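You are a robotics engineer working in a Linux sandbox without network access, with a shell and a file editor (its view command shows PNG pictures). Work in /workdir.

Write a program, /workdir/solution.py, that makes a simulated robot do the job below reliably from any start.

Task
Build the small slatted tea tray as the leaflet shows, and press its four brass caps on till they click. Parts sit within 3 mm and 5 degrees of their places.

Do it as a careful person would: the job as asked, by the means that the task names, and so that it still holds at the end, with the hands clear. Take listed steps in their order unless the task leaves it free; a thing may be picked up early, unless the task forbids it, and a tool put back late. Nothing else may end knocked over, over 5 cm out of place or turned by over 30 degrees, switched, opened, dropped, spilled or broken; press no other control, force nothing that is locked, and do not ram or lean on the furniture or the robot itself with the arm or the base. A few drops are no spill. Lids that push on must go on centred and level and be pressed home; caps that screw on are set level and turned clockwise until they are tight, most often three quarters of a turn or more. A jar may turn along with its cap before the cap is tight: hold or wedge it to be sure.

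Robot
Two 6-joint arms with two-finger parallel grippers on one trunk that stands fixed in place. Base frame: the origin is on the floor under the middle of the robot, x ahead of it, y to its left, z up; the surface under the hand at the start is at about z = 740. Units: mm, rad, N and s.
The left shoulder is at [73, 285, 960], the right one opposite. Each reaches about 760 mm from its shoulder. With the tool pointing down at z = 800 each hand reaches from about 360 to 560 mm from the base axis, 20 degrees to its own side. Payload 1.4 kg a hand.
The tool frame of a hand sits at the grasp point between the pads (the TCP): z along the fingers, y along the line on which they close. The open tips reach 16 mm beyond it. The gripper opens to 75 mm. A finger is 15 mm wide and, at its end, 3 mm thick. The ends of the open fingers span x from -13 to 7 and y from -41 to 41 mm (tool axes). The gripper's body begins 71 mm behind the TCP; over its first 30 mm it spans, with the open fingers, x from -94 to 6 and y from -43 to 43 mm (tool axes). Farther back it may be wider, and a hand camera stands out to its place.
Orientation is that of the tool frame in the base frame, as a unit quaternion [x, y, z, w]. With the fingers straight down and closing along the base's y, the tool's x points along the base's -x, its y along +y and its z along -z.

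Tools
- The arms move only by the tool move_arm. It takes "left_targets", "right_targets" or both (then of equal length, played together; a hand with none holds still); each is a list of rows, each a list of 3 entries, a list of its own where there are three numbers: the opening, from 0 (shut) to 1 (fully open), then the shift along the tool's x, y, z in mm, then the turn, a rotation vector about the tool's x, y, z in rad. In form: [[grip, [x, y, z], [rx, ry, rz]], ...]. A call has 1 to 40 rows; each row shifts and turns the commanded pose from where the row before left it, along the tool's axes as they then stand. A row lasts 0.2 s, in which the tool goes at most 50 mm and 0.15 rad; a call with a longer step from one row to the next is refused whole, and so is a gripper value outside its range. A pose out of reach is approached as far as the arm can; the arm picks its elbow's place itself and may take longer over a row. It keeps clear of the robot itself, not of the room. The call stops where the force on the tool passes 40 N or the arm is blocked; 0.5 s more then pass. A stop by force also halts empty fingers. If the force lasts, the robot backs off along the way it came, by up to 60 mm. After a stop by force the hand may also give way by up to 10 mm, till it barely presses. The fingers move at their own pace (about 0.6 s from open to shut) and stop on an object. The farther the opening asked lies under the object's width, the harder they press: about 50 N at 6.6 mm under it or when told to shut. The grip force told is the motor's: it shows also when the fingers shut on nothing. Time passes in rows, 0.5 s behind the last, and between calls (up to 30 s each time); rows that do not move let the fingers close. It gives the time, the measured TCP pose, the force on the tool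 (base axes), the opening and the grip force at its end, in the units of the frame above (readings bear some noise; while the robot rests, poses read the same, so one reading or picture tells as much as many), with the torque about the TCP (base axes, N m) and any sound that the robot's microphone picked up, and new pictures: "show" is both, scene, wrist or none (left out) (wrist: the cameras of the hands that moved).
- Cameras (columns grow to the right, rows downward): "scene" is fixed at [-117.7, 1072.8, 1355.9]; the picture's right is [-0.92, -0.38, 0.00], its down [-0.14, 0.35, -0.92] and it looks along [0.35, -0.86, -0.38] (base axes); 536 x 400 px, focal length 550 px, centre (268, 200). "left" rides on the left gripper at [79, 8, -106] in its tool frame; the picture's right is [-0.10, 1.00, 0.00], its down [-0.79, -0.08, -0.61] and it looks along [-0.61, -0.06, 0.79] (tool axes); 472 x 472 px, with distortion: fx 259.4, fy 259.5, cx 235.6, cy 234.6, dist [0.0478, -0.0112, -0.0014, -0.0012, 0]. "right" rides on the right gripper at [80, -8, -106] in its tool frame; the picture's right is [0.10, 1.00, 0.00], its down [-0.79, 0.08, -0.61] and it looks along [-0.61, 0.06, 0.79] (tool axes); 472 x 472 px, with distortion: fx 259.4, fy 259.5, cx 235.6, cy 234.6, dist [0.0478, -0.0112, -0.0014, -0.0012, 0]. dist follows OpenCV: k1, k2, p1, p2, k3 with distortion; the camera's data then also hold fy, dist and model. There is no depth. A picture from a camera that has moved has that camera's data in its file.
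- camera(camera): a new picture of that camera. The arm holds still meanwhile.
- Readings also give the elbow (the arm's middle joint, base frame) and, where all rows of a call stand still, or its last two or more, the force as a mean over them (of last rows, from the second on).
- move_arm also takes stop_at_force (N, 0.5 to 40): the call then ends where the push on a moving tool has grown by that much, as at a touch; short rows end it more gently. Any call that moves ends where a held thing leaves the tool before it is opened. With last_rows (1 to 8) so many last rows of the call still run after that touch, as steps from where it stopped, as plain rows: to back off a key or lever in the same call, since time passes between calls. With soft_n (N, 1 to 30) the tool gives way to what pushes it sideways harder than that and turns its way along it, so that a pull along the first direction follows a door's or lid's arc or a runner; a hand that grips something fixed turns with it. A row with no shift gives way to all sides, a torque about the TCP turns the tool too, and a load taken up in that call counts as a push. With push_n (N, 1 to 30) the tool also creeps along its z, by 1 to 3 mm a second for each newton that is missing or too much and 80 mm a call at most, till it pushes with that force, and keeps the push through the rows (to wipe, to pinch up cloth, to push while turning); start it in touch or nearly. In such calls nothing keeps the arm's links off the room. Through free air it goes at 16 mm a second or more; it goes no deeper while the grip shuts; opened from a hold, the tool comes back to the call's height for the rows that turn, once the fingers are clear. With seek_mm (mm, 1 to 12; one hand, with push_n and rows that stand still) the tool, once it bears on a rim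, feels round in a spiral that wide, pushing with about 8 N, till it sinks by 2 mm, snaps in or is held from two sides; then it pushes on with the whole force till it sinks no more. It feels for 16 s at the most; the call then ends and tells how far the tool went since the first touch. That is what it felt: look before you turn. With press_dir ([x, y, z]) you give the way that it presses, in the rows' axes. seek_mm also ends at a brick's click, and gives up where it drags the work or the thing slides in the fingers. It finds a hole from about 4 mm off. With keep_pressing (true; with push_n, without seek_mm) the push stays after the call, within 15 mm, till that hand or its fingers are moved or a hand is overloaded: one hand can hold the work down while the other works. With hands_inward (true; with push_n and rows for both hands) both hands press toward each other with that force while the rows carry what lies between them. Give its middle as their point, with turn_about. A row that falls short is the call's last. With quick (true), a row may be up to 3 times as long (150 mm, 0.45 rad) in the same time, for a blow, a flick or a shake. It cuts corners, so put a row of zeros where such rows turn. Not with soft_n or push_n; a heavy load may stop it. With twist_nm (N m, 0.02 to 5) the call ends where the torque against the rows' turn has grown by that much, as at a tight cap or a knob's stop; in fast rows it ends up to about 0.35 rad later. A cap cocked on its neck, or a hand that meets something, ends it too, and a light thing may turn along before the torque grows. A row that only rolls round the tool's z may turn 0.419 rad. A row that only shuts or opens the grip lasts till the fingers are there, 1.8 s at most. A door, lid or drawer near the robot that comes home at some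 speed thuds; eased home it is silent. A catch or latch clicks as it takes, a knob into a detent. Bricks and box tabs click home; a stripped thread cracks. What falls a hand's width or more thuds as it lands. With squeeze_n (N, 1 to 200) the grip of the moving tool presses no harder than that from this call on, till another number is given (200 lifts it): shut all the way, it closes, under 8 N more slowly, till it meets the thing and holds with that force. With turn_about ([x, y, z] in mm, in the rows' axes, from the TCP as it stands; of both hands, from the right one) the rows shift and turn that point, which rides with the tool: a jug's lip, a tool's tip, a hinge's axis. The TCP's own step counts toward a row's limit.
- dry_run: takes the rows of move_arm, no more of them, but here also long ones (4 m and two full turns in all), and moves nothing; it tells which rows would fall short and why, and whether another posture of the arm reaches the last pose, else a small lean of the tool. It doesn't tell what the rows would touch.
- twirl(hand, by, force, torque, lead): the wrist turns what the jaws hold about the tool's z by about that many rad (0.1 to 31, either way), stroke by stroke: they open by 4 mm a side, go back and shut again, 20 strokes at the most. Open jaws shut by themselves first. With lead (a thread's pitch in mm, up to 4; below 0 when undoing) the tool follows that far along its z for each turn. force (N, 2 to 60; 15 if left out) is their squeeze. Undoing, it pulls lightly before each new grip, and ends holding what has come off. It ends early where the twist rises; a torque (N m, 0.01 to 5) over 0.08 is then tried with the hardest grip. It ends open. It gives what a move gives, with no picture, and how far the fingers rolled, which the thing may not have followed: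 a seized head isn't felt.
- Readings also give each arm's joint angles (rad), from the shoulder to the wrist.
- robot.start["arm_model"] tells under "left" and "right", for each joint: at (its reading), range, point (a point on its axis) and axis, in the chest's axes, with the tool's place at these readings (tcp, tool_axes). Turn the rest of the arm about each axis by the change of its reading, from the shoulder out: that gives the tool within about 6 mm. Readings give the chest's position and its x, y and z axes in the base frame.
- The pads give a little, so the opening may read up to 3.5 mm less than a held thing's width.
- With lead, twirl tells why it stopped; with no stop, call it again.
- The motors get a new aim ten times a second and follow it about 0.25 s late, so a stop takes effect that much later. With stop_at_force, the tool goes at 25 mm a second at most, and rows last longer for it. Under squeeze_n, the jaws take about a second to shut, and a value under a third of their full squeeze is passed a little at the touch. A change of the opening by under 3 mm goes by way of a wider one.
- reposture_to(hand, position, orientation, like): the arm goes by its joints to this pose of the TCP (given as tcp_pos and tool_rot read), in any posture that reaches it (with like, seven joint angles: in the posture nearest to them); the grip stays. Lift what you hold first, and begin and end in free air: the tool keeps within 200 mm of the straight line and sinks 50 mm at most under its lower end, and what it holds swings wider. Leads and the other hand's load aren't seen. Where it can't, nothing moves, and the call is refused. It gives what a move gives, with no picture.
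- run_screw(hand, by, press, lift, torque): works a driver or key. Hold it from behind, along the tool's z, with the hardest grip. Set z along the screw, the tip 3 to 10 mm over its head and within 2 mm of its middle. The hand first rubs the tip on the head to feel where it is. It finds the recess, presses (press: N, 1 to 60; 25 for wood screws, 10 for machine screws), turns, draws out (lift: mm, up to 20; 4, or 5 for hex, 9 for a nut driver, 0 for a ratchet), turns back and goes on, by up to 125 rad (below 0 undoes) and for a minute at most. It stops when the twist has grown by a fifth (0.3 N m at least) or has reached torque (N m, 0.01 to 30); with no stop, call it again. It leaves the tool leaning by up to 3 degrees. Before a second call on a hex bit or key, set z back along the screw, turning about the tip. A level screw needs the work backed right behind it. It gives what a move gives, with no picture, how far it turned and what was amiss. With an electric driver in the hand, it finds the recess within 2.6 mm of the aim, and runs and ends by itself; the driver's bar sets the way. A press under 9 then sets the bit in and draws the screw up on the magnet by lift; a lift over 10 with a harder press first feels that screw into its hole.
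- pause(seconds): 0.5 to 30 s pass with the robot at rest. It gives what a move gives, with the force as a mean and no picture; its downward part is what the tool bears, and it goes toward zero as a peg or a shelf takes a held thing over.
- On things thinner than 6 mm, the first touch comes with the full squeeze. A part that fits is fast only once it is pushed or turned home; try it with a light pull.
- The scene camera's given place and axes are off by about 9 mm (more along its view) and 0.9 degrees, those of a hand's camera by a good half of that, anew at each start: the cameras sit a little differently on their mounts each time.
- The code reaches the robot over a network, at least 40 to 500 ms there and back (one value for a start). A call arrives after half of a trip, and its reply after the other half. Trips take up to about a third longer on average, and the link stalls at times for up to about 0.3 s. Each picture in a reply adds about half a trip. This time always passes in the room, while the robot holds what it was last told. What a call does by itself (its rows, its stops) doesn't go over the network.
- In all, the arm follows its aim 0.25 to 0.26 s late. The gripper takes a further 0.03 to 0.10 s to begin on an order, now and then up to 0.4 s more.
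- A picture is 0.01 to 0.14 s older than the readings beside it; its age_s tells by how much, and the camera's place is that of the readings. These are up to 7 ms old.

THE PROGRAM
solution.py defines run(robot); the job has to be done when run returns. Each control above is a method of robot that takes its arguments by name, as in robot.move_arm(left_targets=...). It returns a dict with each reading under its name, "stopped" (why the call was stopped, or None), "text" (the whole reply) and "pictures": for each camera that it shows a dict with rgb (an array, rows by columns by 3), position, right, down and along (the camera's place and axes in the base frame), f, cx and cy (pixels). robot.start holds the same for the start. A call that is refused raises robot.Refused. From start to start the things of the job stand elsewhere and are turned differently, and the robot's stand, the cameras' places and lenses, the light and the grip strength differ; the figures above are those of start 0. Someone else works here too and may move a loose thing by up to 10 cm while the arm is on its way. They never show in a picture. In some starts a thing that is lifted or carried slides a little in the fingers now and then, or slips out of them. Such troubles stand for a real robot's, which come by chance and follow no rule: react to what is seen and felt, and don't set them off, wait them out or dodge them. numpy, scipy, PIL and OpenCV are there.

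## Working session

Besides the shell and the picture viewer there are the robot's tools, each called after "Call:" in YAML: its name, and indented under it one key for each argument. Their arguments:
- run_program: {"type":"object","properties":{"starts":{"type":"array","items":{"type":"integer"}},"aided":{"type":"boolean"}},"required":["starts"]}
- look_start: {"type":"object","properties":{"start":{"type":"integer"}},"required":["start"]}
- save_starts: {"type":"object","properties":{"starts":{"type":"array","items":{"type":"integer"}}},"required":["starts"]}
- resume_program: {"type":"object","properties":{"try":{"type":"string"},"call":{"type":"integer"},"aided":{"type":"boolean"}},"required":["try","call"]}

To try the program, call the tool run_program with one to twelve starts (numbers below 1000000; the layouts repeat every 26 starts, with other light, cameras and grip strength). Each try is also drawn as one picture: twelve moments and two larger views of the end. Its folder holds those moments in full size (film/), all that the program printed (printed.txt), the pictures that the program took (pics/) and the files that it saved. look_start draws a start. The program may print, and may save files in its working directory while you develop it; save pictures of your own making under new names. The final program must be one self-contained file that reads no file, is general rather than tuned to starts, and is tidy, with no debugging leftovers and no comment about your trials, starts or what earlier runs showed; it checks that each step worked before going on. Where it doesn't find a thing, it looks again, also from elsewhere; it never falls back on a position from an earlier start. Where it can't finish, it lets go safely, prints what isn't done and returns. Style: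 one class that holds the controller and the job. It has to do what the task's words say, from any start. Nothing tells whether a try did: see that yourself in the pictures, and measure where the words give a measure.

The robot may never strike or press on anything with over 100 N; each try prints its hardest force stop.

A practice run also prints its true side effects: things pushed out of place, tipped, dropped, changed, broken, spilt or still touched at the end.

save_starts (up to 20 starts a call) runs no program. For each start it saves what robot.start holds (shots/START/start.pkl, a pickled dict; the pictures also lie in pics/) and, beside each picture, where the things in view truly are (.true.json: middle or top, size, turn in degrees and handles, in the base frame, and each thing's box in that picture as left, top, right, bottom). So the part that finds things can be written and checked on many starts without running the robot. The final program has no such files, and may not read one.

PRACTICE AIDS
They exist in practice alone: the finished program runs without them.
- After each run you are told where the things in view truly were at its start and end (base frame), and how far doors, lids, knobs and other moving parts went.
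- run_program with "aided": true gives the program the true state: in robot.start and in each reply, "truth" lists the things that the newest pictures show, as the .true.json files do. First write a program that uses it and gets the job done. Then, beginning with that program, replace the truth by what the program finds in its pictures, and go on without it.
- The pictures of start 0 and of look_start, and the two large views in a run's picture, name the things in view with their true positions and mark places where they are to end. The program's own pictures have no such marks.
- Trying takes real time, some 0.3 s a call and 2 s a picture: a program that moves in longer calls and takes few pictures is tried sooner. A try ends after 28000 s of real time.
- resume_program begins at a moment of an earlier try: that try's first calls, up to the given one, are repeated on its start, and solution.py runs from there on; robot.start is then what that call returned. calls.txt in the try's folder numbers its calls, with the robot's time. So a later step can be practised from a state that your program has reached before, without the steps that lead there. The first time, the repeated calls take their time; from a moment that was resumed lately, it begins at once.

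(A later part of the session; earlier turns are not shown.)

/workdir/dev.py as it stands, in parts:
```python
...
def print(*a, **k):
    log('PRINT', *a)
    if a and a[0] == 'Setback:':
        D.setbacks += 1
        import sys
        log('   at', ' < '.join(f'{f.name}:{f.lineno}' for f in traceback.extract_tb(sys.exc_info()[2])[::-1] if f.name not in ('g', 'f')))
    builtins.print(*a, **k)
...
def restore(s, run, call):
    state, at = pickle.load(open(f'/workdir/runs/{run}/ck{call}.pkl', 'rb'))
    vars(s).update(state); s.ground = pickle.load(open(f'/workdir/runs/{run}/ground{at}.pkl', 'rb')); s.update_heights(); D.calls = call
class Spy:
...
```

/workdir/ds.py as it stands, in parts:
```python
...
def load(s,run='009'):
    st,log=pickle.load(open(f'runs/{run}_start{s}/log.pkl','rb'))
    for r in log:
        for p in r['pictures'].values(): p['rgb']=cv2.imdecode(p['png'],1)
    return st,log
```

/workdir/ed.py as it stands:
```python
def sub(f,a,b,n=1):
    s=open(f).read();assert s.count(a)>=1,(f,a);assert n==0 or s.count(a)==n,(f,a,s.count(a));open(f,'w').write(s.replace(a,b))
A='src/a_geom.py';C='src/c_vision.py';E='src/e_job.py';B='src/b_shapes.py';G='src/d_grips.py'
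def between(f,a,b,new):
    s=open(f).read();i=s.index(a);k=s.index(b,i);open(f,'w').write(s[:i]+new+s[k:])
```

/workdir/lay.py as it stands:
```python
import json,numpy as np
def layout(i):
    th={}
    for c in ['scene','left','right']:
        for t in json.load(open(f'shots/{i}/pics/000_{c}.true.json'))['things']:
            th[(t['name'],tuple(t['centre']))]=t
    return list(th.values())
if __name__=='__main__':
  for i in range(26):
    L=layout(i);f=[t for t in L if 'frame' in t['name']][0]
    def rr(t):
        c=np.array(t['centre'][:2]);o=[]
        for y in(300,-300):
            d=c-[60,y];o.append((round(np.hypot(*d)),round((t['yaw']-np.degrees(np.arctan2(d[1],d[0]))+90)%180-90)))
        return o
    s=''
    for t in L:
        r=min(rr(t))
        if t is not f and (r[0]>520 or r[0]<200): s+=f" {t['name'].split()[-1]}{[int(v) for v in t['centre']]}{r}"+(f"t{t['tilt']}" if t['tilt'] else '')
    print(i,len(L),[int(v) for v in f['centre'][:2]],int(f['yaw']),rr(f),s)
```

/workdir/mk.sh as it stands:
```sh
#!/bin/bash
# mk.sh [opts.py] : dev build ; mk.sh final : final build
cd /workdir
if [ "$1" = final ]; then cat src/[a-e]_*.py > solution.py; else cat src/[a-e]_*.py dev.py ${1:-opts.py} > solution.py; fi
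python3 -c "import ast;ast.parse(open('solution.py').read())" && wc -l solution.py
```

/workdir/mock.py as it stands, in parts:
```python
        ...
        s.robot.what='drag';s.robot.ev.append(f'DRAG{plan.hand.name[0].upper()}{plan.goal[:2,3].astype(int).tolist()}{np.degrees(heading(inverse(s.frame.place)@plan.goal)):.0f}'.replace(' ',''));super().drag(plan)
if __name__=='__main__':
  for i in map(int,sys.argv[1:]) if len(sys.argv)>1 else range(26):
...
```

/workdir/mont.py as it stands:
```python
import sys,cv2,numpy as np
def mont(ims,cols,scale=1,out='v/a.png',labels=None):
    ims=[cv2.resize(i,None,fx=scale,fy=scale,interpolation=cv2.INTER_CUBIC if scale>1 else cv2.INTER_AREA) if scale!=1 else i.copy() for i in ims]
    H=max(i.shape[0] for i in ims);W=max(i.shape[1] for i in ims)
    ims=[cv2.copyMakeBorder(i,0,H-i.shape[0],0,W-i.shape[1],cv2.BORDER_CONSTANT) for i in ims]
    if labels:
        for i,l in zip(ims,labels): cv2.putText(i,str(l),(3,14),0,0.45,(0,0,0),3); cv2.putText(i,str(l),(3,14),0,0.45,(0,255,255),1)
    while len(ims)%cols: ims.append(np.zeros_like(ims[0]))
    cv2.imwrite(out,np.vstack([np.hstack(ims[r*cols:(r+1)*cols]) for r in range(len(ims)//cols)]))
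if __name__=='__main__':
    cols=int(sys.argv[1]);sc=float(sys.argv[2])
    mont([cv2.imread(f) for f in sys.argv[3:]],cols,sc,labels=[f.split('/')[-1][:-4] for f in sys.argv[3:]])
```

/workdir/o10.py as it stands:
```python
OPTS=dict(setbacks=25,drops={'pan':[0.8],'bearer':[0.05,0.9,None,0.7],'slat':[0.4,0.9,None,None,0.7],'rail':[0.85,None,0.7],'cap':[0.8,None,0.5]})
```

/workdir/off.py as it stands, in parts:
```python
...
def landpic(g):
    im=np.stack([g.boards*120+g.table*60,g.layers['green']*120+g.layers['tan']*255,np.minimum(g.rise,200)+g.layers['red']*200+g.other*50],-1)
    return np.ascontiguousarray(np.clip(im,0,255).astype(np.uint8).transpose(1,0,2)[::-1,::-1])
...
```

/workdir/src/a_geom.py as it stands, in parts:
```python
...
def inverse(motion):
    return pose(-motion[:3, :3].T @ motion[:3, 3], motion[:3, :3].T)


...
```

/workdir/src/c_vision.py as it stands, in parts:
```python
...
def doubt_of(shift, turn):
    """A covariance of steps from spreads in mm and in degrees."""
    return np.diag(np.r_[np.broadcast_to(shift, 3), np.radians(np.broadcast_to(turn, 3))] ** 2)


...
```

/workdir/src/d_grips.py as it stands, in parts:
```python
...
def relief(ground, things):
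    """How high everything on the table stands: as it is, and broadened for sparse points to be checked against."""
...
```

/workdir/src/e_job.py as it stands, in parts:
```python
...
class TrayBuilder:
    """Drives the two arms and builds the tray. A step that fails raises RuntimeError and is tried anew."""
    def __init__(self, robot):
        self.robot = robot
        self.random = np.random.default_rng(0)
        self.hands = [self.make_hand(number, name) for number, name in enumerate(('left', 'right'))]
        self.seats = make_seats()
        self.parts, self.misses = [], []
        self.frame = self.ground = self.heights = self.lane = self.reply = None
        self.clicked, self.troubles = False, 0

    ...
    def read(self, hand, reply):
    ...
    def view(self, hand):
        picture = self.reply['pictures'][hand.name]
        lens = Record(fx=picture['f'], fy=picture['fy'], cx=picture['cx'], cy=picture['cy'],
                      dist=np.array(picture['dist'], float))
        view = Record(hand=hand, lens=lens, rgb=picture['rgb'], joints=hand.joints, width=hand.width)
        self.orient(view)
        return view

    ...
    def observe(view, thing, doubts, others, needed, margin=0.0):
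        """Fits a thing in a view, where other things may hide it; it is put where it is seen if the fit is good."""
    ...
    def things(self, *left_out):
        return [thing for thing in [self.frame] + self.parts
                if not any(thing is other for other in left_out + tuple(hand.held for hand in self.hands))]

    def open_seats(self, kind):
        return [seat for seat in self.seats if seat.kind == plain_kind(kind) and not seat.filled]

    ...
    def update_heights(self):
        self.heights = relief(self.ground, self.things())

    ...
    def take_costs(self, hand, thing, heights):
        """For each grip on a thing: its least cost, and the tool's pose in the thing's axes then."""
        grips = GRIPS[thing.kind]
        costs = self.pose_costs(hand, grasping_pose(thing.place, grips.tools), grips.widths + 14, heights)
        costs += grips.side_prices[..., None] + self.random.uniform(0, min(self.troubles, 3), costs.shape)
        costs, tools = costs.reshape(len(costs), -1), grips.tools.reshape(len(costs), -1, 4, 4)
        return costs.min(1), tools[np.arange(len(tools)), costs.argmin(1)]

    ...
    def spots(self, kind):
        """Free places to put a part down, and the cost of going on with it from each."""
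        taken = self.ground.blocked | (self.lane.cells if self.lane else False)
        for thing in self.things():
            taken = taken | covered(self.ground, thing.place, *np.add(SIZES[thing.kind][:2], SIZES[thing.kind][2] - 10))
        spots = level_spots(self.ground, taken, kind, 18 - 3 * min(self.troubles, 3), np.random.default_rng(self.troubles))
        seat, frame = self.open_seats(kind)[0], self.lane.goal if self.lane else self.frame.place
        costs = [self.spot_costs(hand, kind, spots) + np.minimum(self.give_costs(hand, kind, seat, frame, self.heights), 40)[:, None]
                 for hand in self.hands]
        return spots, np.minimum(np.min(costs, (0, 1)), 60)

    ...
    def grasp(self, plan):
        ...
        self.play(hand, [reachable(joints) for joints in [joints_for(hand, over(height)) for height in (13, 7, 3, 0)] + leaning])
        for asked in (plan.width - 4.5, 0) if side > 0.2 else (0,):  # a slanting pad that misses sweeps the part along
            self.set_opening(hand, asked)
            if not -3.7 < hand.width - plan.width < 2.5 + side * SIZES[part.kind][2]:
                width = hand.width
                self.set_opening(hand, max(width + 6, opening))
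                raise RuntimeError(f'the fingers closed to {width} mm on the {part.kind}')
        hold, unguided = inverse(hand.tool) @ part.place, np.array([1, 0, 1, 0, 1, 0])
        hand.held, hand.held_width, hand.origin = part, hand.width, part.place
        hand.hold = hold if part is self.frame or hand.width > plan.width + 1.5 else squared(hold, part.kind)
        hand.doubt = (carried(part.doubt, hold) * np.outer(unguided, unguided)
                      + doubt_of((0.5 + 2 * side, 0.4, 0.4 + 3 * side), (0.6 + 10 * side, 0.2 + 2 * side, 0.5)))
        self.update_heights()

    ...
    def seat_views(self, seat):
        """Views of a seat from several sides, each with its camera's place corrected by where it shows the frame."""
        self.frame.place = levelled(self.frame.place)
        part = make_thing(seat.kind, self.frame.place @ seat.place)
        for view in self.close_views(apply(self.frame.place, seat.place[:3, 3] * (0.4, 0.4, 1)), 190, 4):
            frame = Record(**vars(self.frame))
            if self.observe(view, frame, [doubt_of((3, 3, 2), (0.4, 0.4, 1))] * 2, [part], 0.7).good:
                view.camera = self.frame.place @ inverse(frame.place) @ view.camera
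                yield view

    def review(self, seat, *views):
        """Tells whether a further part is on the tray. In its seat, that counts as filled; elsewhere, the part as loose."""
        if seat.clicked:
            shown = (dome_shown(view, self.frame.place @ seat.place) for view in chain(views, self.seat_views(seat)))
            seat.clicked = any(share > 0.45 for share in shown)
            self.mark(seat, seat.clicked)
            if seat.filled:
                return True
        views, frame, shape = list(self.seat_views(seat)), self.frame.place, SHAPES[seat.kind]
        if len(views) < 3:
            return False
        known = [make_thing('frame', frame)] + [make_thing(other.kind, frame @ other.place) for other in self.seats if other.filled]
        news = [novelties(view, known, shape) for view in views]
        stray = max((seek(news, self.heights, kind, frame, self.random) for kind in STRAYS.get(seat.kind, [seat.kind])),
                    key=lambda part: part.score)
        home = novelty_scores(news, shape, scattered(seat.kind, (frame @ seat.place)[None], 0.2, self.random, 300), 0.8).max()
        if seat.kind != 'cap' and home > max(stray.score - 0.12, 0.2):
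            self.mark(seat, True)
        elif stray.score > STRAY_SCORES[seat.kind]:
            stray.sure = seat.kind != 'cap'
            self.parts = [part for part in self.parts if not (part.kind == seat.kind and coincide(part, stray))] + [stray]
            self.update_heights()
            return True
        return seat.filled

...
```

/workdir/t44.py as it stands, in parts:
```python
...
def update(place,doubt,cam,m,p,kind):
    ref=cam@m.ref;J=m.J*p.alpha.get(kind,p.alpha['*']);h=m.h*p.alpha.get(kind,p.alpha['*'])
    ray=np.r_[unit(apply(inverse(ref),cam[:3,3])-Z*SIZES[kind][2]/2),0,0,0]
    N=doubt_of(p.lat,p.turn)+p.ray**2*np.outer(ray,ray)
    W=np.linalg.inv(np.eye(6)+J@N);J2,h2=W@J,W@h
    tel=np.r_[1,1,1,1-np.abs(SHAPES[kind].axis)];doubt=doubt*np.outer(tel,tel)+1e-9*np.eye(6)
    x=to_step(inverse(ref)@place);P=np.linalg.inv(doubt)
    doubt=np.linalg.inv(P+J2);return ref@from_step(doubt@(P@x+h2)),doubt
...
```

View /workdir/runs/035_start0/film.png

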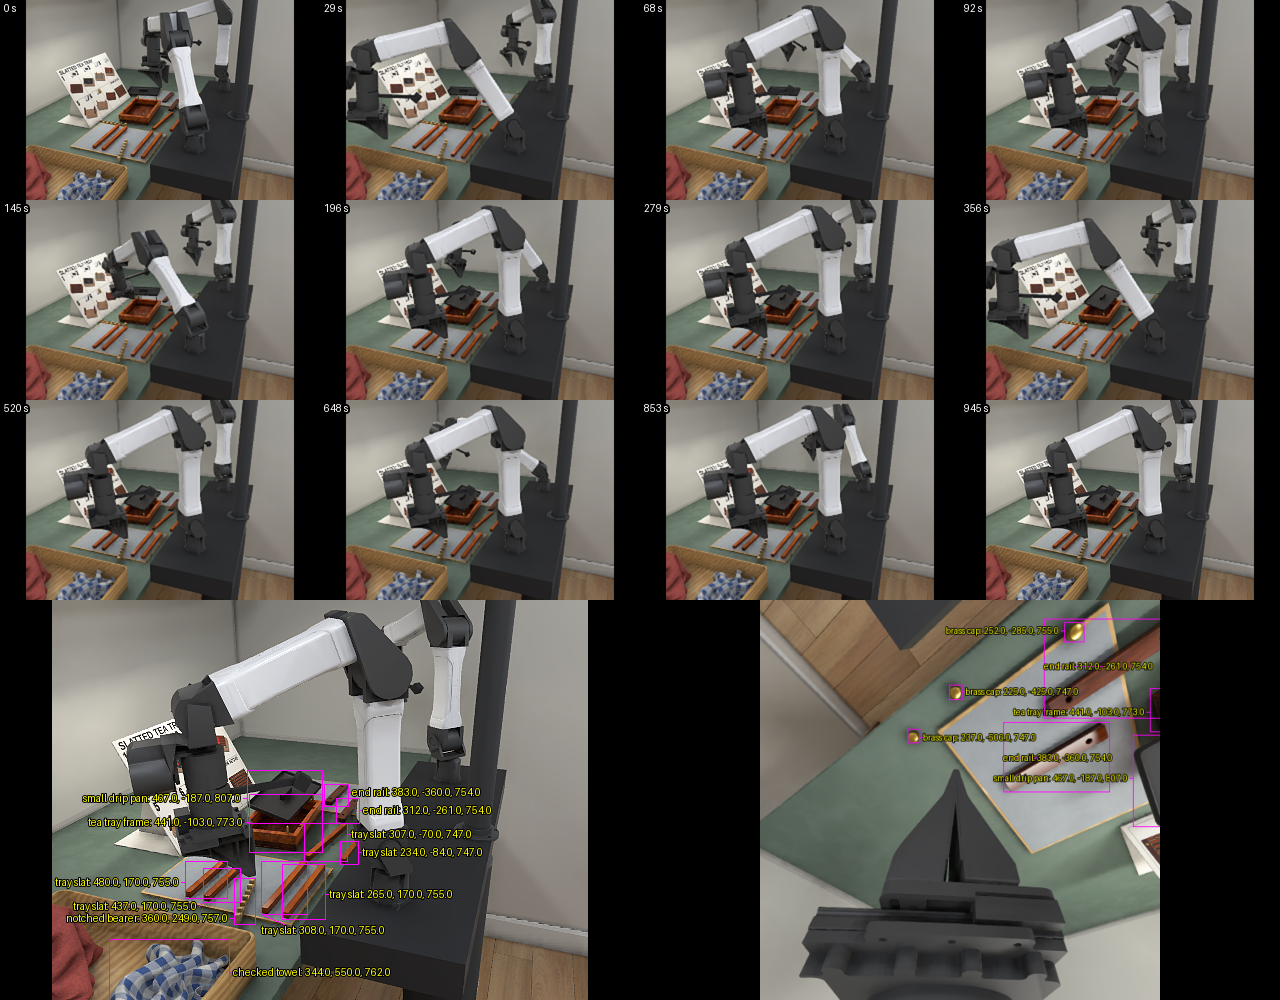

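```bash
cd /workdir && ls runs/035_start0 | grep -v jpg | head -40; cat off.py; sed -n '/^def novelties/,$p' src/c_vision.py
```

```text
calls.txt
ck116.pkl
ck141.pkl
ck166.pkl
ck216.pkl
ck50.pkl
film
film.png
ground116.pkl
ground141.pkl
ground166.pkl
ground216.pkl
ground50.pkl
log.txt
pics
printed.txt
solution.py
views.pkl
# offline helpers: exec this, then job,V=reload('011_start2')
import glob,pickle,time,sys
for f in sorted(glob.glob('src/[a-e]_*.py')): exec(open(f).read())
from mont import mont
from lay import layout
np.set_printoptions(precision=2,suppress=True,linewidth=190)
def blank(hands):
    j=TrayBuilder.__new__(TrayBuilder);j.random=np.random.default_rng(0);j.hands=hands;j.seats=make_seats();j.parts=[];j.misses=[];j.troubles=0;j.lane=None;j.heights=None
    for h in hands: h.held=None
    return j
def reload(run,last=9999):
    d=pickle.load(open(f'runs/{run}/views.pkl','rb'));j=blank(d['hands']);V={}
    for r in d["views"][:last]:
        v=Record(hand=j.hands[r.hand],lens=r.lens,rgb=cv2.imdecode(r.png,1),joints=r.joints,width=r.width,n=r.n,truth=r.truth,call=r.call);j.orient(v);V[r.n]=v
    j.fits=d['fits'];j.d=d
    return j,V
def truepose(t): return flat_pose(*t['centre'],np.radians(t['yaw']))@pose((0,0,-t['size'][2]/2))
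def trueframe(s): return make_thing("frame",truepose([t for t in layout(s%26) if 'frame' in t['name']][0]))
def landpic(g):
    im=np.stack([g.boards*120+g.table*60,g.layers['green']*120+g.layers['tan']*255,np.minimum(g.rise,200)+g.layers['red']*200+g.other*50],-1)
    return np.ascontiguousarray(np.clip(im,0,255).astype(np.uint8).transpose(1,0,2)[::-1,::-1])
def overlay(v,items,S=2,gain=1):
    im=cv2.resize((255*np.clip(balanced(v.rgb)[...,::-1]/255,0,1)**(1/gain)).astype(np.uint8),None,fx=S,fy=S,interpolation=cv2.INTER_CUBIC)
    for it in items:
        e=visible_edges(v,*it)
        for u,o in zip(e.pixels,e.outline): cv2.circle(im,tuple(((u+.5)*S*16-8).astype(int)),12,(0,255,0) if o else (255,255,0),-1,cv2.LINE_AA,4)
    return im
def rectify(v,T,o,ex,ey,w,h,s=6,grid=5,gain=1):
    gx,gy=np.meshgrid((np.arange(int(w*s))+.5)/s,(np.arange(int(h*s))+.5)/s)
    P=np.array(o,float)+gx[...,None]*np.array(ex)+gy[...,None]*np.array(ey)
    u=project(v.lens,apply(T,P)).astype(np.float32)
    im=cv2.remap(balanced(v.rgb)[...,::-1].copy(),u[...,0],u[...,1],cv2.INTER_CUBIC)
    im=(255*np.clip(im/255.,0,1)**(1/gain)).astype(np.uint8)
    if grid:
        for x in np.arange(0,w,grid):
            for y in np.arange(0,h,grid): cv2.circle(im,(int(x*s),int(y*s)),1,(0,255,0),-1)
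    return im
def novelties(view, known, shape):
    """What a view shows that known things do not account for: edges by direction, and where a shape's top may be."""
    layers = np.array(picture_layers(view, ('edges', 0)))
    top = picture_layers(view, (shape.colour, 0))
    if shape.bar:
        top = top / 2 - 0.25 - layers.max(0)
    else:
        top = top * ~np.any([silhouette(view, thing) & (thing.shape.colour == shape.colour) for thing in known], 0) - 0.7
    for thing in known:
        edges = visible_edges(view, thing.shape, inverse(view.camera) @ thing.place, blockers_of(thing, known))
        ends = edges.pixels[:, None] + edges.normal[:, None, ::-1] * [(4, -4), (-4, 4)]
        for direction, layer in enumerate(layers):
            alike = (direction_of(edges.normal) - direction + 2) % 8 < 5
            cv2.polylines(layer, list(np.round(ends[alike]).astype(np.int32)), False, 0, 4)
    return Record(view=view, layers=np.r_[layers, top[None]] * view.free)


def novelty_scores(news, shape, places, scale):
    """How well a shape at each of a stack of places would account for what is new in several views."""
    rim = shape.pieces[(shape.pieces[:, 8] > 0.3) & (shape.pieces[:, 11] > 3 * shape.bar)]
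    rim = rim[::len(rim) // 40 + 1]
    points = np.float32(np.r_[rim[:, :3], rim[:, :3] + rim[:, 3:6], rim[:, :3] - 4 * unit(rim[:, 6:9] * (1, 1, 0))])
    scores = 0
    for new in news:
        *edges, top = [blurred(layer, scale) for layer in new.layers]
        pixels = project(new.view.lens, riding(np.float32(inverse(new.view.camera) @ places), points))
        on, ahead, inner = np.split(pixels, 3, 1)
        on[..., 1] = np.clip(on[..., 1], 0, len(top) - 1) + (direction_of(ahead - on) + 4) % 8 * len(top)
        scores += (sample(np.vstack(edges), on) * (1 + scale / 3) + sample(top, inner)).mean(1) / len(news)
    return scores


def doubt_of(shift, turn):
    """A covariance of steps from spreads in mm and in degrees."""
    return np.diag(np.r_[np.broadcast_to(shift, 3), np.radians(np.broadcast_to(turn, 3))] ** 2)


def loose_doubt(kind):
    """How well the place of a loose part is known before a close look; it is taken to rest on the table or a board."""
    return doubt_of((5, 4, 2.5), (1, 0.25, min(520 / SIZES[kind][0], 12)))


def make_thing(kind, place):
    return Record(kind=kind, place=place, shape=SHAPES[kind], doubt=loose_doubt(kind), score=0.0, moves=0,
                  sure=False, aslant=False, perch=None)


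def carry(motion):
    """The matrix that turns a small step in the inner axes of a motion into one in its outer axes."""
    matrix = motion[:3, :3]
    return np.block([[matrix, skew(motion[:3, 3]) @ matrix], [np.zeros((3, 3)), matrix]])


def carried(doubt, motion):
    matrix = carry(motion)
    return matrix @ doubt @ matrix.T


# ---------------------------------------------------------------- maps of the table

CELL = 2.0
COLOURS = ('red', 'green', 'tan', 'brass', 'pale', 'black')


def table_map(views, height, low, high):
    """The colour maps of several views, laid onto a level plane and averaged; near, steep views count most."""
    x, y = np.meshgrid(np.arange(low[0], high[0], CELL), np.arange(low[1], high[1], CELL))
    points = np.stack([x, y, np.full_like(x, height)], -1).astype(np.float32)
    sums = {colour: np.zeros(x.shape, np.float32) for colour in COLOURS}
    total = np.zeros(x.shape, np.float32)
    for view in views:
        inside = apply(inverse(view.camera).astype(np.float32), points)
        pixels = project(view.lens, inside)
        weight = sample(view.free.astype(np.float32), pixels) * (np.abs(inside[..., :2]).max(-1) < 1.3 * inside[..., 2])
        distance = np.linalg.norm(inside, axis=-1)
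        weight *= ((view.camera[2, 3] - height) / distance) ** 4 * (300 / distance) ** 2
        total += weight
        layers = colour_maps(balanced(view.rgb))
        for colour in COLOURS:
            sums[colour] += weight * sample(layers[colour], pixels)
    return Record(low=np.array(low, float), seen=total > 1e-3,
                  layers={colour: layer / np.maximum(total, 1e-3) for colour, layer in sums.items()})


def footprint(length, width, yaw, reach):
    """A turned rectangle as a kernel that reaches so many mm from its middle."""
    x, y = np.meshgrid(*[np.arange(-int(reach / CELL), int(reach / CELL) + 1) * CELL] * 2)
    along, across = x * np.cos(yaw) + y * np.sin(yaw), y * np.cos(yaw) - x * np.sin(yaw)
    return (ramp(length / 2 - np.abs(along), -CELL / 2, CELL / 2)
            * ramp(width / 2 - np.abs(across), -CELL / 2, CELL / 2)).astype(np.float32)


def patch_kernel(length, width, border, yaw):
    """Rewards a layer inside a rectangle and punishes it round about."""
    reach = np.hypot(length, width) / 2 + border
    inner = footprint(length, width, yaw, reach)
    sides = footprint(length, width + 2 * border, yaw, reach) - footprint(length, width + border, yaw, reach)
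    ends = footprint(length + 2 * border, width, yaw, reach) - footprint(length + border, width, yaw, reach)
    return inner / inner.sum() - 0.7 * sides / sides.sum() - 0.3 * ends / ends.sum()


def covered(ground, place, length, width):
    """The cells of a map under a rectangle."""
    mask = np.zeros(ground.seen.shape, np.uint8)
    corners = (apply(place, rectangle(length / 2, width / 2, 0))[:, :2] - ground.low) / CELL
    cv2.fillConvexPoly(mask, np.round(corners).astype(np.int32), 1)
    return mask > 0


def find_patches(ground, layer, length, width, border, count):
    """The places (x, y, yaw) where a layer best shows a rectangle of this size, the best first."""
    turns = 1 if length == width else 36 if 50 < width < 200 else 60
    best, best_yaw = np.full(layer.shape, -1, np.float32), np.zeros(layer.shape)
    for yaw in np.arange(turns) * np.pi / turns:
        score = cv2.filter2D(layer.astype(np.float32), -1, patch_kernel(length, width, border, yaw), borderType=cv2.BORDER_CONSTANT)
        best_yaw[score > best] = yaw
        best = np.maximum(best, score)
    patches = []
    while len(patches) < count and best.max() > 0.2:
        index = np.unravel_index(best.argmax(), best.shape)
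        x, y = ground.low + CELL * np.array(index[::-1])
        patches.append((x, y, best_yaw[index]))
        best[covered(ground, flat_pose(x, y, 0, best_yaw[index]), 1.7 * length + 6, 1.7 * width + 4)] = -1
    return patches


def disc(diameter):
    return cv2.getStructuringElement(cv2.MORPH_ELLIPSE, (int(diameter / CELL) | 1,) * 2)


def table_top(ground):
    green = cv2.morphologyEx((ground.layers['green'] > 0.6).astype(np.uint8), cv2.MORPH_OPEN, disc(14))
    return cv2.fillConvexPoly(np.zeros_like(green), cv2.convexHull(cv2.findNonZero(green)), 1) > 0


def lay_of_land(ground, known):
    """Adds to a map where the boards are, and how high the things that are no parts may rise.

    Such things, like the leaflet, are taken to lean back from the robot.
    """
    ground.boards = np.zeros_like(ground.table)
    boardlike = (0.6 - 0.6 * ground.layers['green'] + 0.4 * ground.layers['pale']) * ground.table
    for x, y, yaw in find_patches(ground, boardlike, *BOARD[:2], 20, 2):
        ground.boards |= covered(ground, flat_pose(x, y, 0, yaw), *BOARD[:2])
    ground.fine = TABLE + BOARD[2] * ground.boards
    other = ground.table & ground.seen & (ground.layers['green'] < 0.5) & (cv2.dilate(ground.boards.astype(np.uint8), disc(20)) == 0)
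    for thing in known:
        length, width, height = SIZES[thing.kind]
        other &= ~covered(ground, thing.place, length + height, width + height)
    ground.other = cv2.morphologyEx(other.astype(np.uint8), cv2.MORPH_OPEN, disc(70)) > 0
    ground.rise = np.minimum(np.cumsum(cv2.dilate(ground.other.astype(np.uint8), disc(24)), 1) * CELL * 2.2, 290)


def blocked_cells(ground, known):
    """Where nothing may be put down even when the known things are gone."""
    coloured = sum(ground.layers[colour] for colour in ('red', 'tan', 'brass')) > 0.5
    for thing in known:
        length, width, height = SIZES[thing.kind]
        coloured &= ~covered(ground, thing.place, length + height + 8, width + height + 8)
    return coloured | ground.other | (ground.rise > 0) | ~ground.table | ~ground.seen


def ends_shown(ground, part):
    """How clearly a red bar ends where it should (0 to 1); that tells a rail from a piece of a slat."""
    ends = np.outer(SIZES[part.kind][0] / 2 + np.array([-16, -10, 10, 16]), X)
    return min(cells(ground, ground.layers['red'], apply(part.place, ends * sign)) @ (0.5, 0.5, -0.5, -0.5) for sign in (1, -1))


def best_views(views, kind, place):
    """The views that show a part, those first that show all of it from near and steeply."""
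    length, _, height = SIZES[kind]
    line = apply(place, np.linspace((-length / 2, 0, height / 2), (length / 2, 0, height / 2), 9))

    def merit(view):
        inside = apply(inverse(view.camera), line)
        shown = sample(view.free.astype(np.float32), project(view.lens, inside)[None])[0] > 0.5
        shown &= (inside[:, 2] > 40) & (np.abs(inside[:, :2]).max(1) < 1.3 * inside[:, 2])
        return shown.mean() ** 2 * (1 + shown[::8].sum()) * (view.camera[2, 3] - place[2, 3]) / (inside[4] @ inside[4])

    return sorted([view for view in views if merit(view) > 0], key=merit, reverse=True)


def overlap(first, second):
    """Whether much of one part's middle line lies within the other, so that they cannot both be there."""
    def share(one, other):
        line = np.outer(np.linspace(-0.5, 0.5, 11) * SIZES[one.kind][0], X)
        inside = np.abs(apply(inverse(other.place) @ one.place, line)[:, :2]) < np.array(SIZES[other.kind][:2]) / 2 + 3
        return inside.all(1).mean()

    return max(share(first, second), share(second, first)) > 0.3


def coincide(first, second):
    ends = apply(inverse(second.place) @ first.place, np.outer((-0.5, 0.5), X) * SIZES[first.kind][0])
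    return overlap(first, second) and np.abs(ends[:, 1]).max() < 8


def cells(ground, layer, points):
    """A layer's values under some points."""
    index = np.round((points[..., :2] - ground.low) / CELL).astype(int)
    return layer[np.clip(index[..., 1], 0, layer.shape[0] - 1), np.clip(index[..., 0], 0, layer.shape[1] - 1)]


# ---------------------------------------------------------------- calibration

# The errors of one hand: six joint offsets, a step from the camera's given place to its true one, and a shift
# and a tilt of the arm's root. Offsets in the wrist are taken to turn the tool at rest without shifting it.
HAND_SPREAD = np.r_[0.008, 0.008, 0.008, 0.05, 0.03, 0.05, 4, 4, 6, np.radians([0.6] * 3), 2.5, 2.5, 2, 0.007, 0.005]
WRIST_SHIFT = np.array([[-240.0, 0, 0], [0, 166.0, -44.0], [44.0, 0, 0]])
UNKNOWNS = len(HAND_SPREAD)
MODEL_DOUBT = doubt_of(0.8, 0.2)


def true_root(hand, errors):
    return pose(hand.root + errors[12:15] - WRIST_SHIFT @ errors[3:6], rotation((*errors[15:17], 0)))


def tool_pose(hand, joints, errors=None):
    errors = hand.errors if errors is None else errors
    return true_root(hand, errors) @ forward(np.zeros(3), joints + errors[:6])


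def joints_for(hand, tools):
    return solve(np.zeros(3), inverse(true_root(hand, hand.errors)) @ tools) - hand.errors[:6]


def mount_pose(hand, errors=None):
    return hand.given_mount @ from_step((hand.errors if errors is None else errors)[6:12])


def camera_pose(hand, joints, errors=None):
    return tool_pose(hand, joints, errors) @ mount_pose(hand, errors)


def slopes(function, values):
    """A function's value and its derivatives."""
    value = function(values)
    return value, np.stack([(function(values + 1e-5 * step) - value) / 1e-5 for step in np.eye(len(values))], 1)


def weigh(knowledge, doubt):
    """What is left of a fit's knowledge when a further doubt is added."""
    return knowledge @ np.linalg.inv(np.eye(6) + doubt @ knowledge)


def expected_place(sighting, unknowns):
    """Where the camera should see the tool or the frame, given its hand's errors and the frame's x, y, z, yaw."""
    if sighting.stay is None:
        return inverse(mount_pose(sighting.hand, unknowns))
    return inverse(camera_pose(sighting.hand, sighting.joints, unknowns)) @ flat_pose(*unknowns[UNKNOWNS:])


def unknowns_of(sighting):
    """Which of all unknowns (each hand's errors, the table's height, x, y, yaw of each stay) a sighting tells of."""
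    own = np.arange(UNKNOWNS) + UNKNOWNS * sighting.hand.number
    if sighting.stay is None:
        return own
    first = 2 * UNKNOWNS + 1 + 3 * sighting.stay
    return np.r_[own, first, first + 1, 2 * UNKNOWNS, first + 2]


def adjust(sightings, values, middle, spread):
    """Fits all unknowns to sightings of the fingers and of the frame; gives them and their covariance."""
    for round_ in range(3):
        normal, pull = np.diag(spread ** -2.0), (middle - values) / spread ** 2
        for sighting in sightings:
            index, back = unknowns_of(sighting), inverse(sighting.place)
            off, matrix = slopes(lambda unknowns: to_step(back @ expected_place(sighting, unknowns)), values[index])
            sighting.misfit = off @ sighting.knowledge @ off
            weighted = matrix.T @ sighting.knowledge / (1 + (sighting.misfit / 30 if round_ else 0))
            normal[np.ix_(index, index)] += weighted @ matrix
            pull[index] -= weighted @ off
        values = values + np.linalg.solve(normal, pull)
    return values, np.linalg.inv(normal)
```

```bash
cd /workdir && grep "seat_views" runs/035_start0/log.txt | cut -c1-150
```

```text
[88 283s]   v60 seat_views frame mer 0.85 sup 0.79 s0 n 93 moved [-1.1  1.6  1.7] [0.1 0.2 0.1] sd [0.1 0.1 0.1] | err [ 0.6 -0.3  1. ] 
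[89 288s]   v61 seat_views frame mer 0.89 sup 0.84 s0 n 200 moved [-1.3  1.3  1.2] [-0.1  0.   0. ] sd [0.1 0.1 0.1] | err [ 0.9 -0.5  0.4] 
[90 292s]   v62 seat_views frame mer 0.57 sup 0.55 s0 n 151 moved [0. 0. 0.] [0. 0. 0.] sd [0.2 0.2 0.4] | err [ 2.1  0.9 -0.7] BAD
[91 297s]   v63 seat_views frame mer 0.70 sup 0.67 s0 n 123 moved [0. 0. 0.] [0. 0. 0.] sd [0.2 0.2 0.4] | err [ 2.1  0.9 -0.7] BAD
[113 389s]   v82 seat_views frame mer 0.76 sup 0.71 s0 n 129 moved [1.1 1.  2.5] [0.3 0.2 0.1] sd [0.1 0.1 0.1] | err [-0.1  0.2  1.3] 
[114 393s]   v83 seat_views frame mer 0.79 sup 0.69 s0 n 139 moved [ 0.2 -0.   1.2] [-0.1  0.1  0.1] sd [0.1 0.1 0.2] | err [ 0.7 -0.8  0.1] 
[115 398s]   v84 seat_views frame mer 0.61 sup 0.59 s0 n 99 moved [0. 0. 0.] [0. 0. 0.] sd [0.2 0.2 0.3] | err [ 0.8 -1.  -1.1] BAD
[116 402s]   v85 seat_views frame mer 0.75 sup 0.70 s0 n 106 moved [ 0.4 -0.1  1.6] [0.1 0.1 0.1] sd [0.1 0.1 0.2] | err [ 1.  -0.5  0.4] 
[138 496s]   v104 seat_views frame mer 0.90 sup 0.84 s0 n 182 moved [ 0.5 -0.3  2.1] [-0.2  0.  -0.2] sd [0.1 0.1 0.2] | err [1.  0.1 0.3] 
[139 500s]   v105 seat_views frame mer 0.70 sup 0.64 s0 n 76 moved [ 1.4 -0.3  2.9] [-0.2 -0.  -0. ] sd [0.2 0.1 0.3] | err [1.  1.  1.1] 
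[140 506s]   v106 seat_views frame mer 0.89 sup 0.85 s0 n 128 moved [-0.2  0.5  2.7] [-0.2 -0.3 -0.1] sd [0.3 0.1 0.2] | err [ 0.3 -0.9  1. ] 
[141 510s]   v107 seat_views frame mer 0.59 sup 0.56 s0 n 130 moved [0. 0. 0.] [0. 0. 0.] sd [0.2 0.2 0.3] | err [ 0.9 -0.4 -1.8] BAD
[163 604s]   v126 seat_views frame mer 0.90 sup 0.86 s0 n 213 moved [-0.3  2.3  0.7] [ 0.1 -0.2 -0.1] sd [0.1 0.1 0.2] | err [0.2 0.7 0.1] 
[164 608s]   v127 seat_views frame mer 0.76 sup 0.69 s0 n 71 moved [-1.7  1.8  1.4] [ 0.2  0.1 -0. ] sd [0.2 0.1 0.2] | err [ 0.9 -0.4  0.7] 
[165 614s]   v128 seat_views frame mer 0.89 sup 0.83 s0 n 114 moved [ 0.   1.  -0.2] [-0.6 -0.2 -0.1] sd [0.2 0.2 0.4] | err [ 1.1  1.1 -0.8] 
[166 617s]   v129 seat_views frame mer 0.66 sup 0.62 s0 n 121 moved [0. 0. 0.] [0. 0. 0.] sd [0.2 0.2 0.4] | err [ 2.4  1.3 -0.6] BAD
[188 707s]   v148 seat_views frame mer 0.69 sup 0.60 s0 n 224 moved [0. 0. 0.] [0. 0. 0.] sd [0.2 0.2 0.3] | err [ 1.3 -0.5 -1.3] BAD
[189 711s]   v149 seat_views frame mer 0.90 sup 0.84 s0 n 173 moved [-0.3  0.5  1.9] [-0.2  0.1  0.1] sd [0.1 0.1 0.1] | err [ 0.7 -0.8  0.6] 
[190 716s]   v150 seat_views frame mer 0.68 sup 0.67 s0 n 91 moved [0. 0. 0.] [0. 0. 0.] sd [0.2 0.2 0.3] | err [ 1.3 -0.5 -1.3] BAD
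[191 722s]   v151 seat_views frame mer 0.54 sup 0.50 s0 n 143 moved [0. 0. 0.] [0. 0. 0.] sd [0.2 0.2 0.3] | err [ 1.3 -0.5 -1.3] BAD
[213 813s]   v170 seat_views frame mer 0.83 sup 0.81 s0 n 140 moved [0.4 0.8 2.1] [-0.4  0.1 -0.1] sd [0.1 0.1 0.1] | err [0.3 0.  0.5] 
[214 818s]   v171 seat_views frame mer 0.77 sup 0.74 s0 n 88 moved [-0.2 -0.4  2.4] [0.  0.2 0. ] sd [0.1 0.1 0.1] | err [ 1.8 -0.4  0.8] 
[215 823s]   v172 seat_views frame mer 0.87 sup 0.81 s0 n 138 moved [-1.   1.1  2.9] [ 0.2 -0.1 -0. ] sd [0.3 0.1 0.2] | err [ 0.5 -1.4  1.4] 
[216 828s]   v173 seat_views frame mer 0.57 sup 0.55 s0 n 167 moved [0. 0. 0.] [0. 0. 0.] sd [0.2 0.2 0.3] | err [ 1.4 -0.3 -1.5] BAD
[238 922s]   v192 seat_views frame mer 0.77 sup 0.73 s0 n 124 moved [-0.5  2.   1.6] [0.2 0.1 0.1] sd [0.1 0.1 0.1] | err [0.3 0.6 1. ] 
[239 925s]   v193 seat_views frame mer 0.62 sup 0.60 s0 n 96 moved [0. 0. 0.] [0. 0. 0.] sd [0.2 0.2 0.4] | err [ 2.2  1.3 -0.6] BAD
[240 930s]   v194 seat_views frame mer 0.87 sup 0.82 s0 n 215 moved [-1.3  1.7  1.1] [ 0.  -0.1 -0.1] sd [0.1 0.1 0.1] | err [ 0.7 -0.3  0.5] 
[241 935s]   v195 seat_views frame mer 0.61 sup 0.57 s0 n 132 moved [0. 0. 0.] [0. 0. 0.] sd [0.2 0.2 0.4] | err [ 2.2  1.3 -0.6] BAD
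```

```bash
cd /workdir && cat > t56.py <<'E'
exec(open('off.py').read())
import __main__
def restore(run,call):
    j=TrayBuilder.__new__(TrayBuilder)
    class U(pickle.Unpickler):
        def find_class(s,m,n):
            if n=='Record': return Record
            return super().find_class(m,n)
    state,at=U(open(f'runs/{run}/ck{call}.pkl','rb')).load()
    vars(j).update(state); j.ground=U(open(f'runs/{run}/ground{at}.pkl','rb')).load(); j.update_heights(); return j
if __name__=='__main__' and len(sys.argv)>2:
    j=restore(sys.argv[1],int(sys.argv[2]))
    p=[p for p in j.parts if p.aslant][0]
    h=relief(j.ground,j.things(p))
    for hand in j.hands: print(hand.name,j.take_costs(hand,p,h)[0].round(1))
    sp,on=j.spots(p.kind); print(len(sp),on)
    cv2.imwrite('v/a.png',np.hstack([landpic(j.ground),np.repeat((j.ground.blocked*255).astype(np.uint8).T[::-1,::-1,None],3,2)]))
E
python3 t56.py 035_start0 116
```

```text
left [inf inf inf inf inf inf inf inf inf inf inf inf inf inf inf inf inf inf inf inf inf inf inf inf inf inf inf inf]
right [0.1 0.2 1.7 1.  0.6 0.4 0.4 0.2 1.8 1.4 0.1 0.6 0.9 1.1 inf inf inf inf 3.2 2.  1.  0.4 1.1 0.8 0.7 1.2 0.7 1.3]
0 []
```

View /workdir/v/a.png

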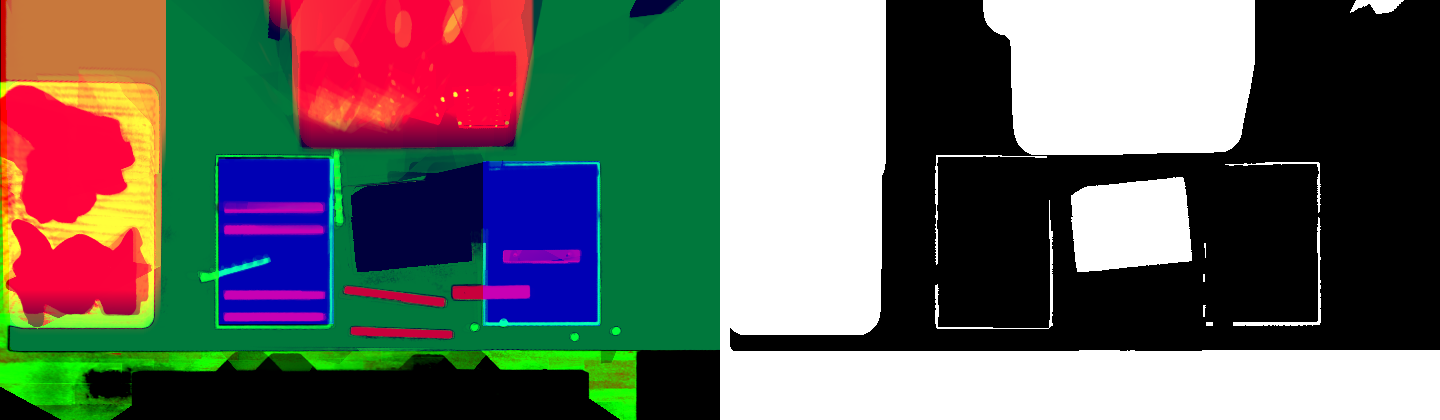

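```bash
cd /workdir && cat > p5.py <<'E'
from ed import *
sub(E,"""            if self.observe(view, frame, [doubt_of((3, 3, 2), (0.4, 0.4, 1))] * 2, [part], 0.7).good:
                view.camera = self.frame.place @ inverse(frame.place) @ view.camera
                yield view
""","""            self.observe(view, frame, [doubt_of((3, 3, 2), (0.4, 0.4, 1))] * 2, [part], 0.7)
            view.camera = self.frame.place @ inverse(frame.place) @ view.camera
            yield view
""")
sub(E,"""        if len(views) < 3:
            return False
""","""        if not views:
            return False
""")
sub(E,"""        seat, frame = self.open_seats(kind)[0], self.lane.goal""","""        if not len(spots) and kind in self.vacated:
            spots = self.vacated[kind][None]
        seat, frame = self.open_seats(kind)[0], self.lane.goal""")
sub(E,"self.parts, self.misses = [], []","self.parts, self.misses, self.vacated = [], [], {}")
sub(E,"""        hand.held, hand.held_width, hand.origin = part, hand.width, part.place
""","""        hand.held, hand.held_width, hand.origin = part, hand.width, part.place
        self.vacated.setdefault(part.kind, part.place)
""")
E
python3 p5.py && ./mk.sh o10.py
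```

```text
2348 solution.py
```

Call:
run_program:
  starts: [0]
  aided: true

```text
start 0: the program ran to its end; ended at 3272 s after 1099 calls; force stops 0; side effects: none; picture: runs/036_start0/film.png
truly, at the start (base frame, mm): tea tray frame middle [441.0, -103.0, 773.0], turned -84.0 degrees; small drip pan middle [562.0, -403.0, 759.0], turned 12.0 degrees; tray slat middle [265.0, 170.0, 755.0], turned -90.0 degrees; tray slat middle [308.0, 170.0, 755.0], turned -90.0 degrees; tray slat middle [307.0, -70.0, 747.0], turned 83.0 degrees; tray slat middle [234.0, -84.0, 747.0], turned 88.0 degrees; tray slat middle [437.0, 170.0, 755.0], turned -90.0 degrees; tray slat middle [480.0, 170.0, 755.0], turned -90.0 degrees; notched bearer middle [521.0, 43.0, 749.0], turned -177.0 degrees; end rail middle [383.0, -360.0, 754.0], turned -90.0 degrees; notched bearer middle [360.0, 249.0, 757.0], turned 105.0 degrees; end rail middle [312.0, -261.0, 754.0], turned -89.0 degrees; brass cap middle [237.0, -506.0, 747.0], turned 118.0 degrees; brass cap middle [245.0, -228.0, 747.0], turned 47.0 degrees; brass cap middle [252.0, -285.0, 755.0], turned -160.0 degrees; brass cap middle [225.0, -425.0, 747.0], turned -180.0 degrees
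truly, at the end (base frame, mm): tea tray frame middle [444.0, -104.0, 773.0], turned -83.0 degrees; small drip pan middle [443.0, -105.0, 759.0], turned -83.0 degrees; tray slat middle [392.0, -110.0, 779.0], turned -83.0 degrees; tray slat middle [476.0, -101.0, 779.0], turned -83.0 degrees; tray slat middle [497.0, -98.0, 779.0], turned 97.0 degrees; tray slat middle [455.0, -103.0, 779.0], turned 97.0 degrees; tray slat middle [434.0, -105.0, 779.0], turned -83.0 degrees; tray slat middle [413.0, -108.0, 779.0], turned -83.0 degrees; notched bearer middle [452.0, -163.0, 772.0], turned -173.0 degrees; end rail middle [432.0, 3.0, 792.0], turned 7.0 degrees; notched bearer middle [437.0, -44.0, 772.0], turned 7.0 degrees; end rail middle [457.0, -210.0, 792.0], turned -173.0 degrees; brass cap middle [405.0, -216.0, 805.0], turned -157.0 degrees; brass cap middle [380.0, -3.0, 805.0], turned -33.0 degrees; checked towel middle [344.0, 550.0, 762.0], its own corners [[252.0, 649.0, 771.0], [252.0, 443.0, 774.0], [439.0, 456.0, 746.0], [450.0, 667.0, 746.0]], 36% lying open; pan board middle [410.0, -360.0, 744.0], turned -90.0 degrees
Setback: injected
Setback: injected
Setback: injected
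Setback: injected
Setback: injected
Setback: injected
Setback: injected
Setback: injected
Setback: injected
Setback: injected
Setback: injected
The tray is built.
filled pbbssssssrrcccc 3272.0 1099 {'pan': 1, 'bearer': 3, 'slat': 6, 'rail': 6, 'cap': 4}
```

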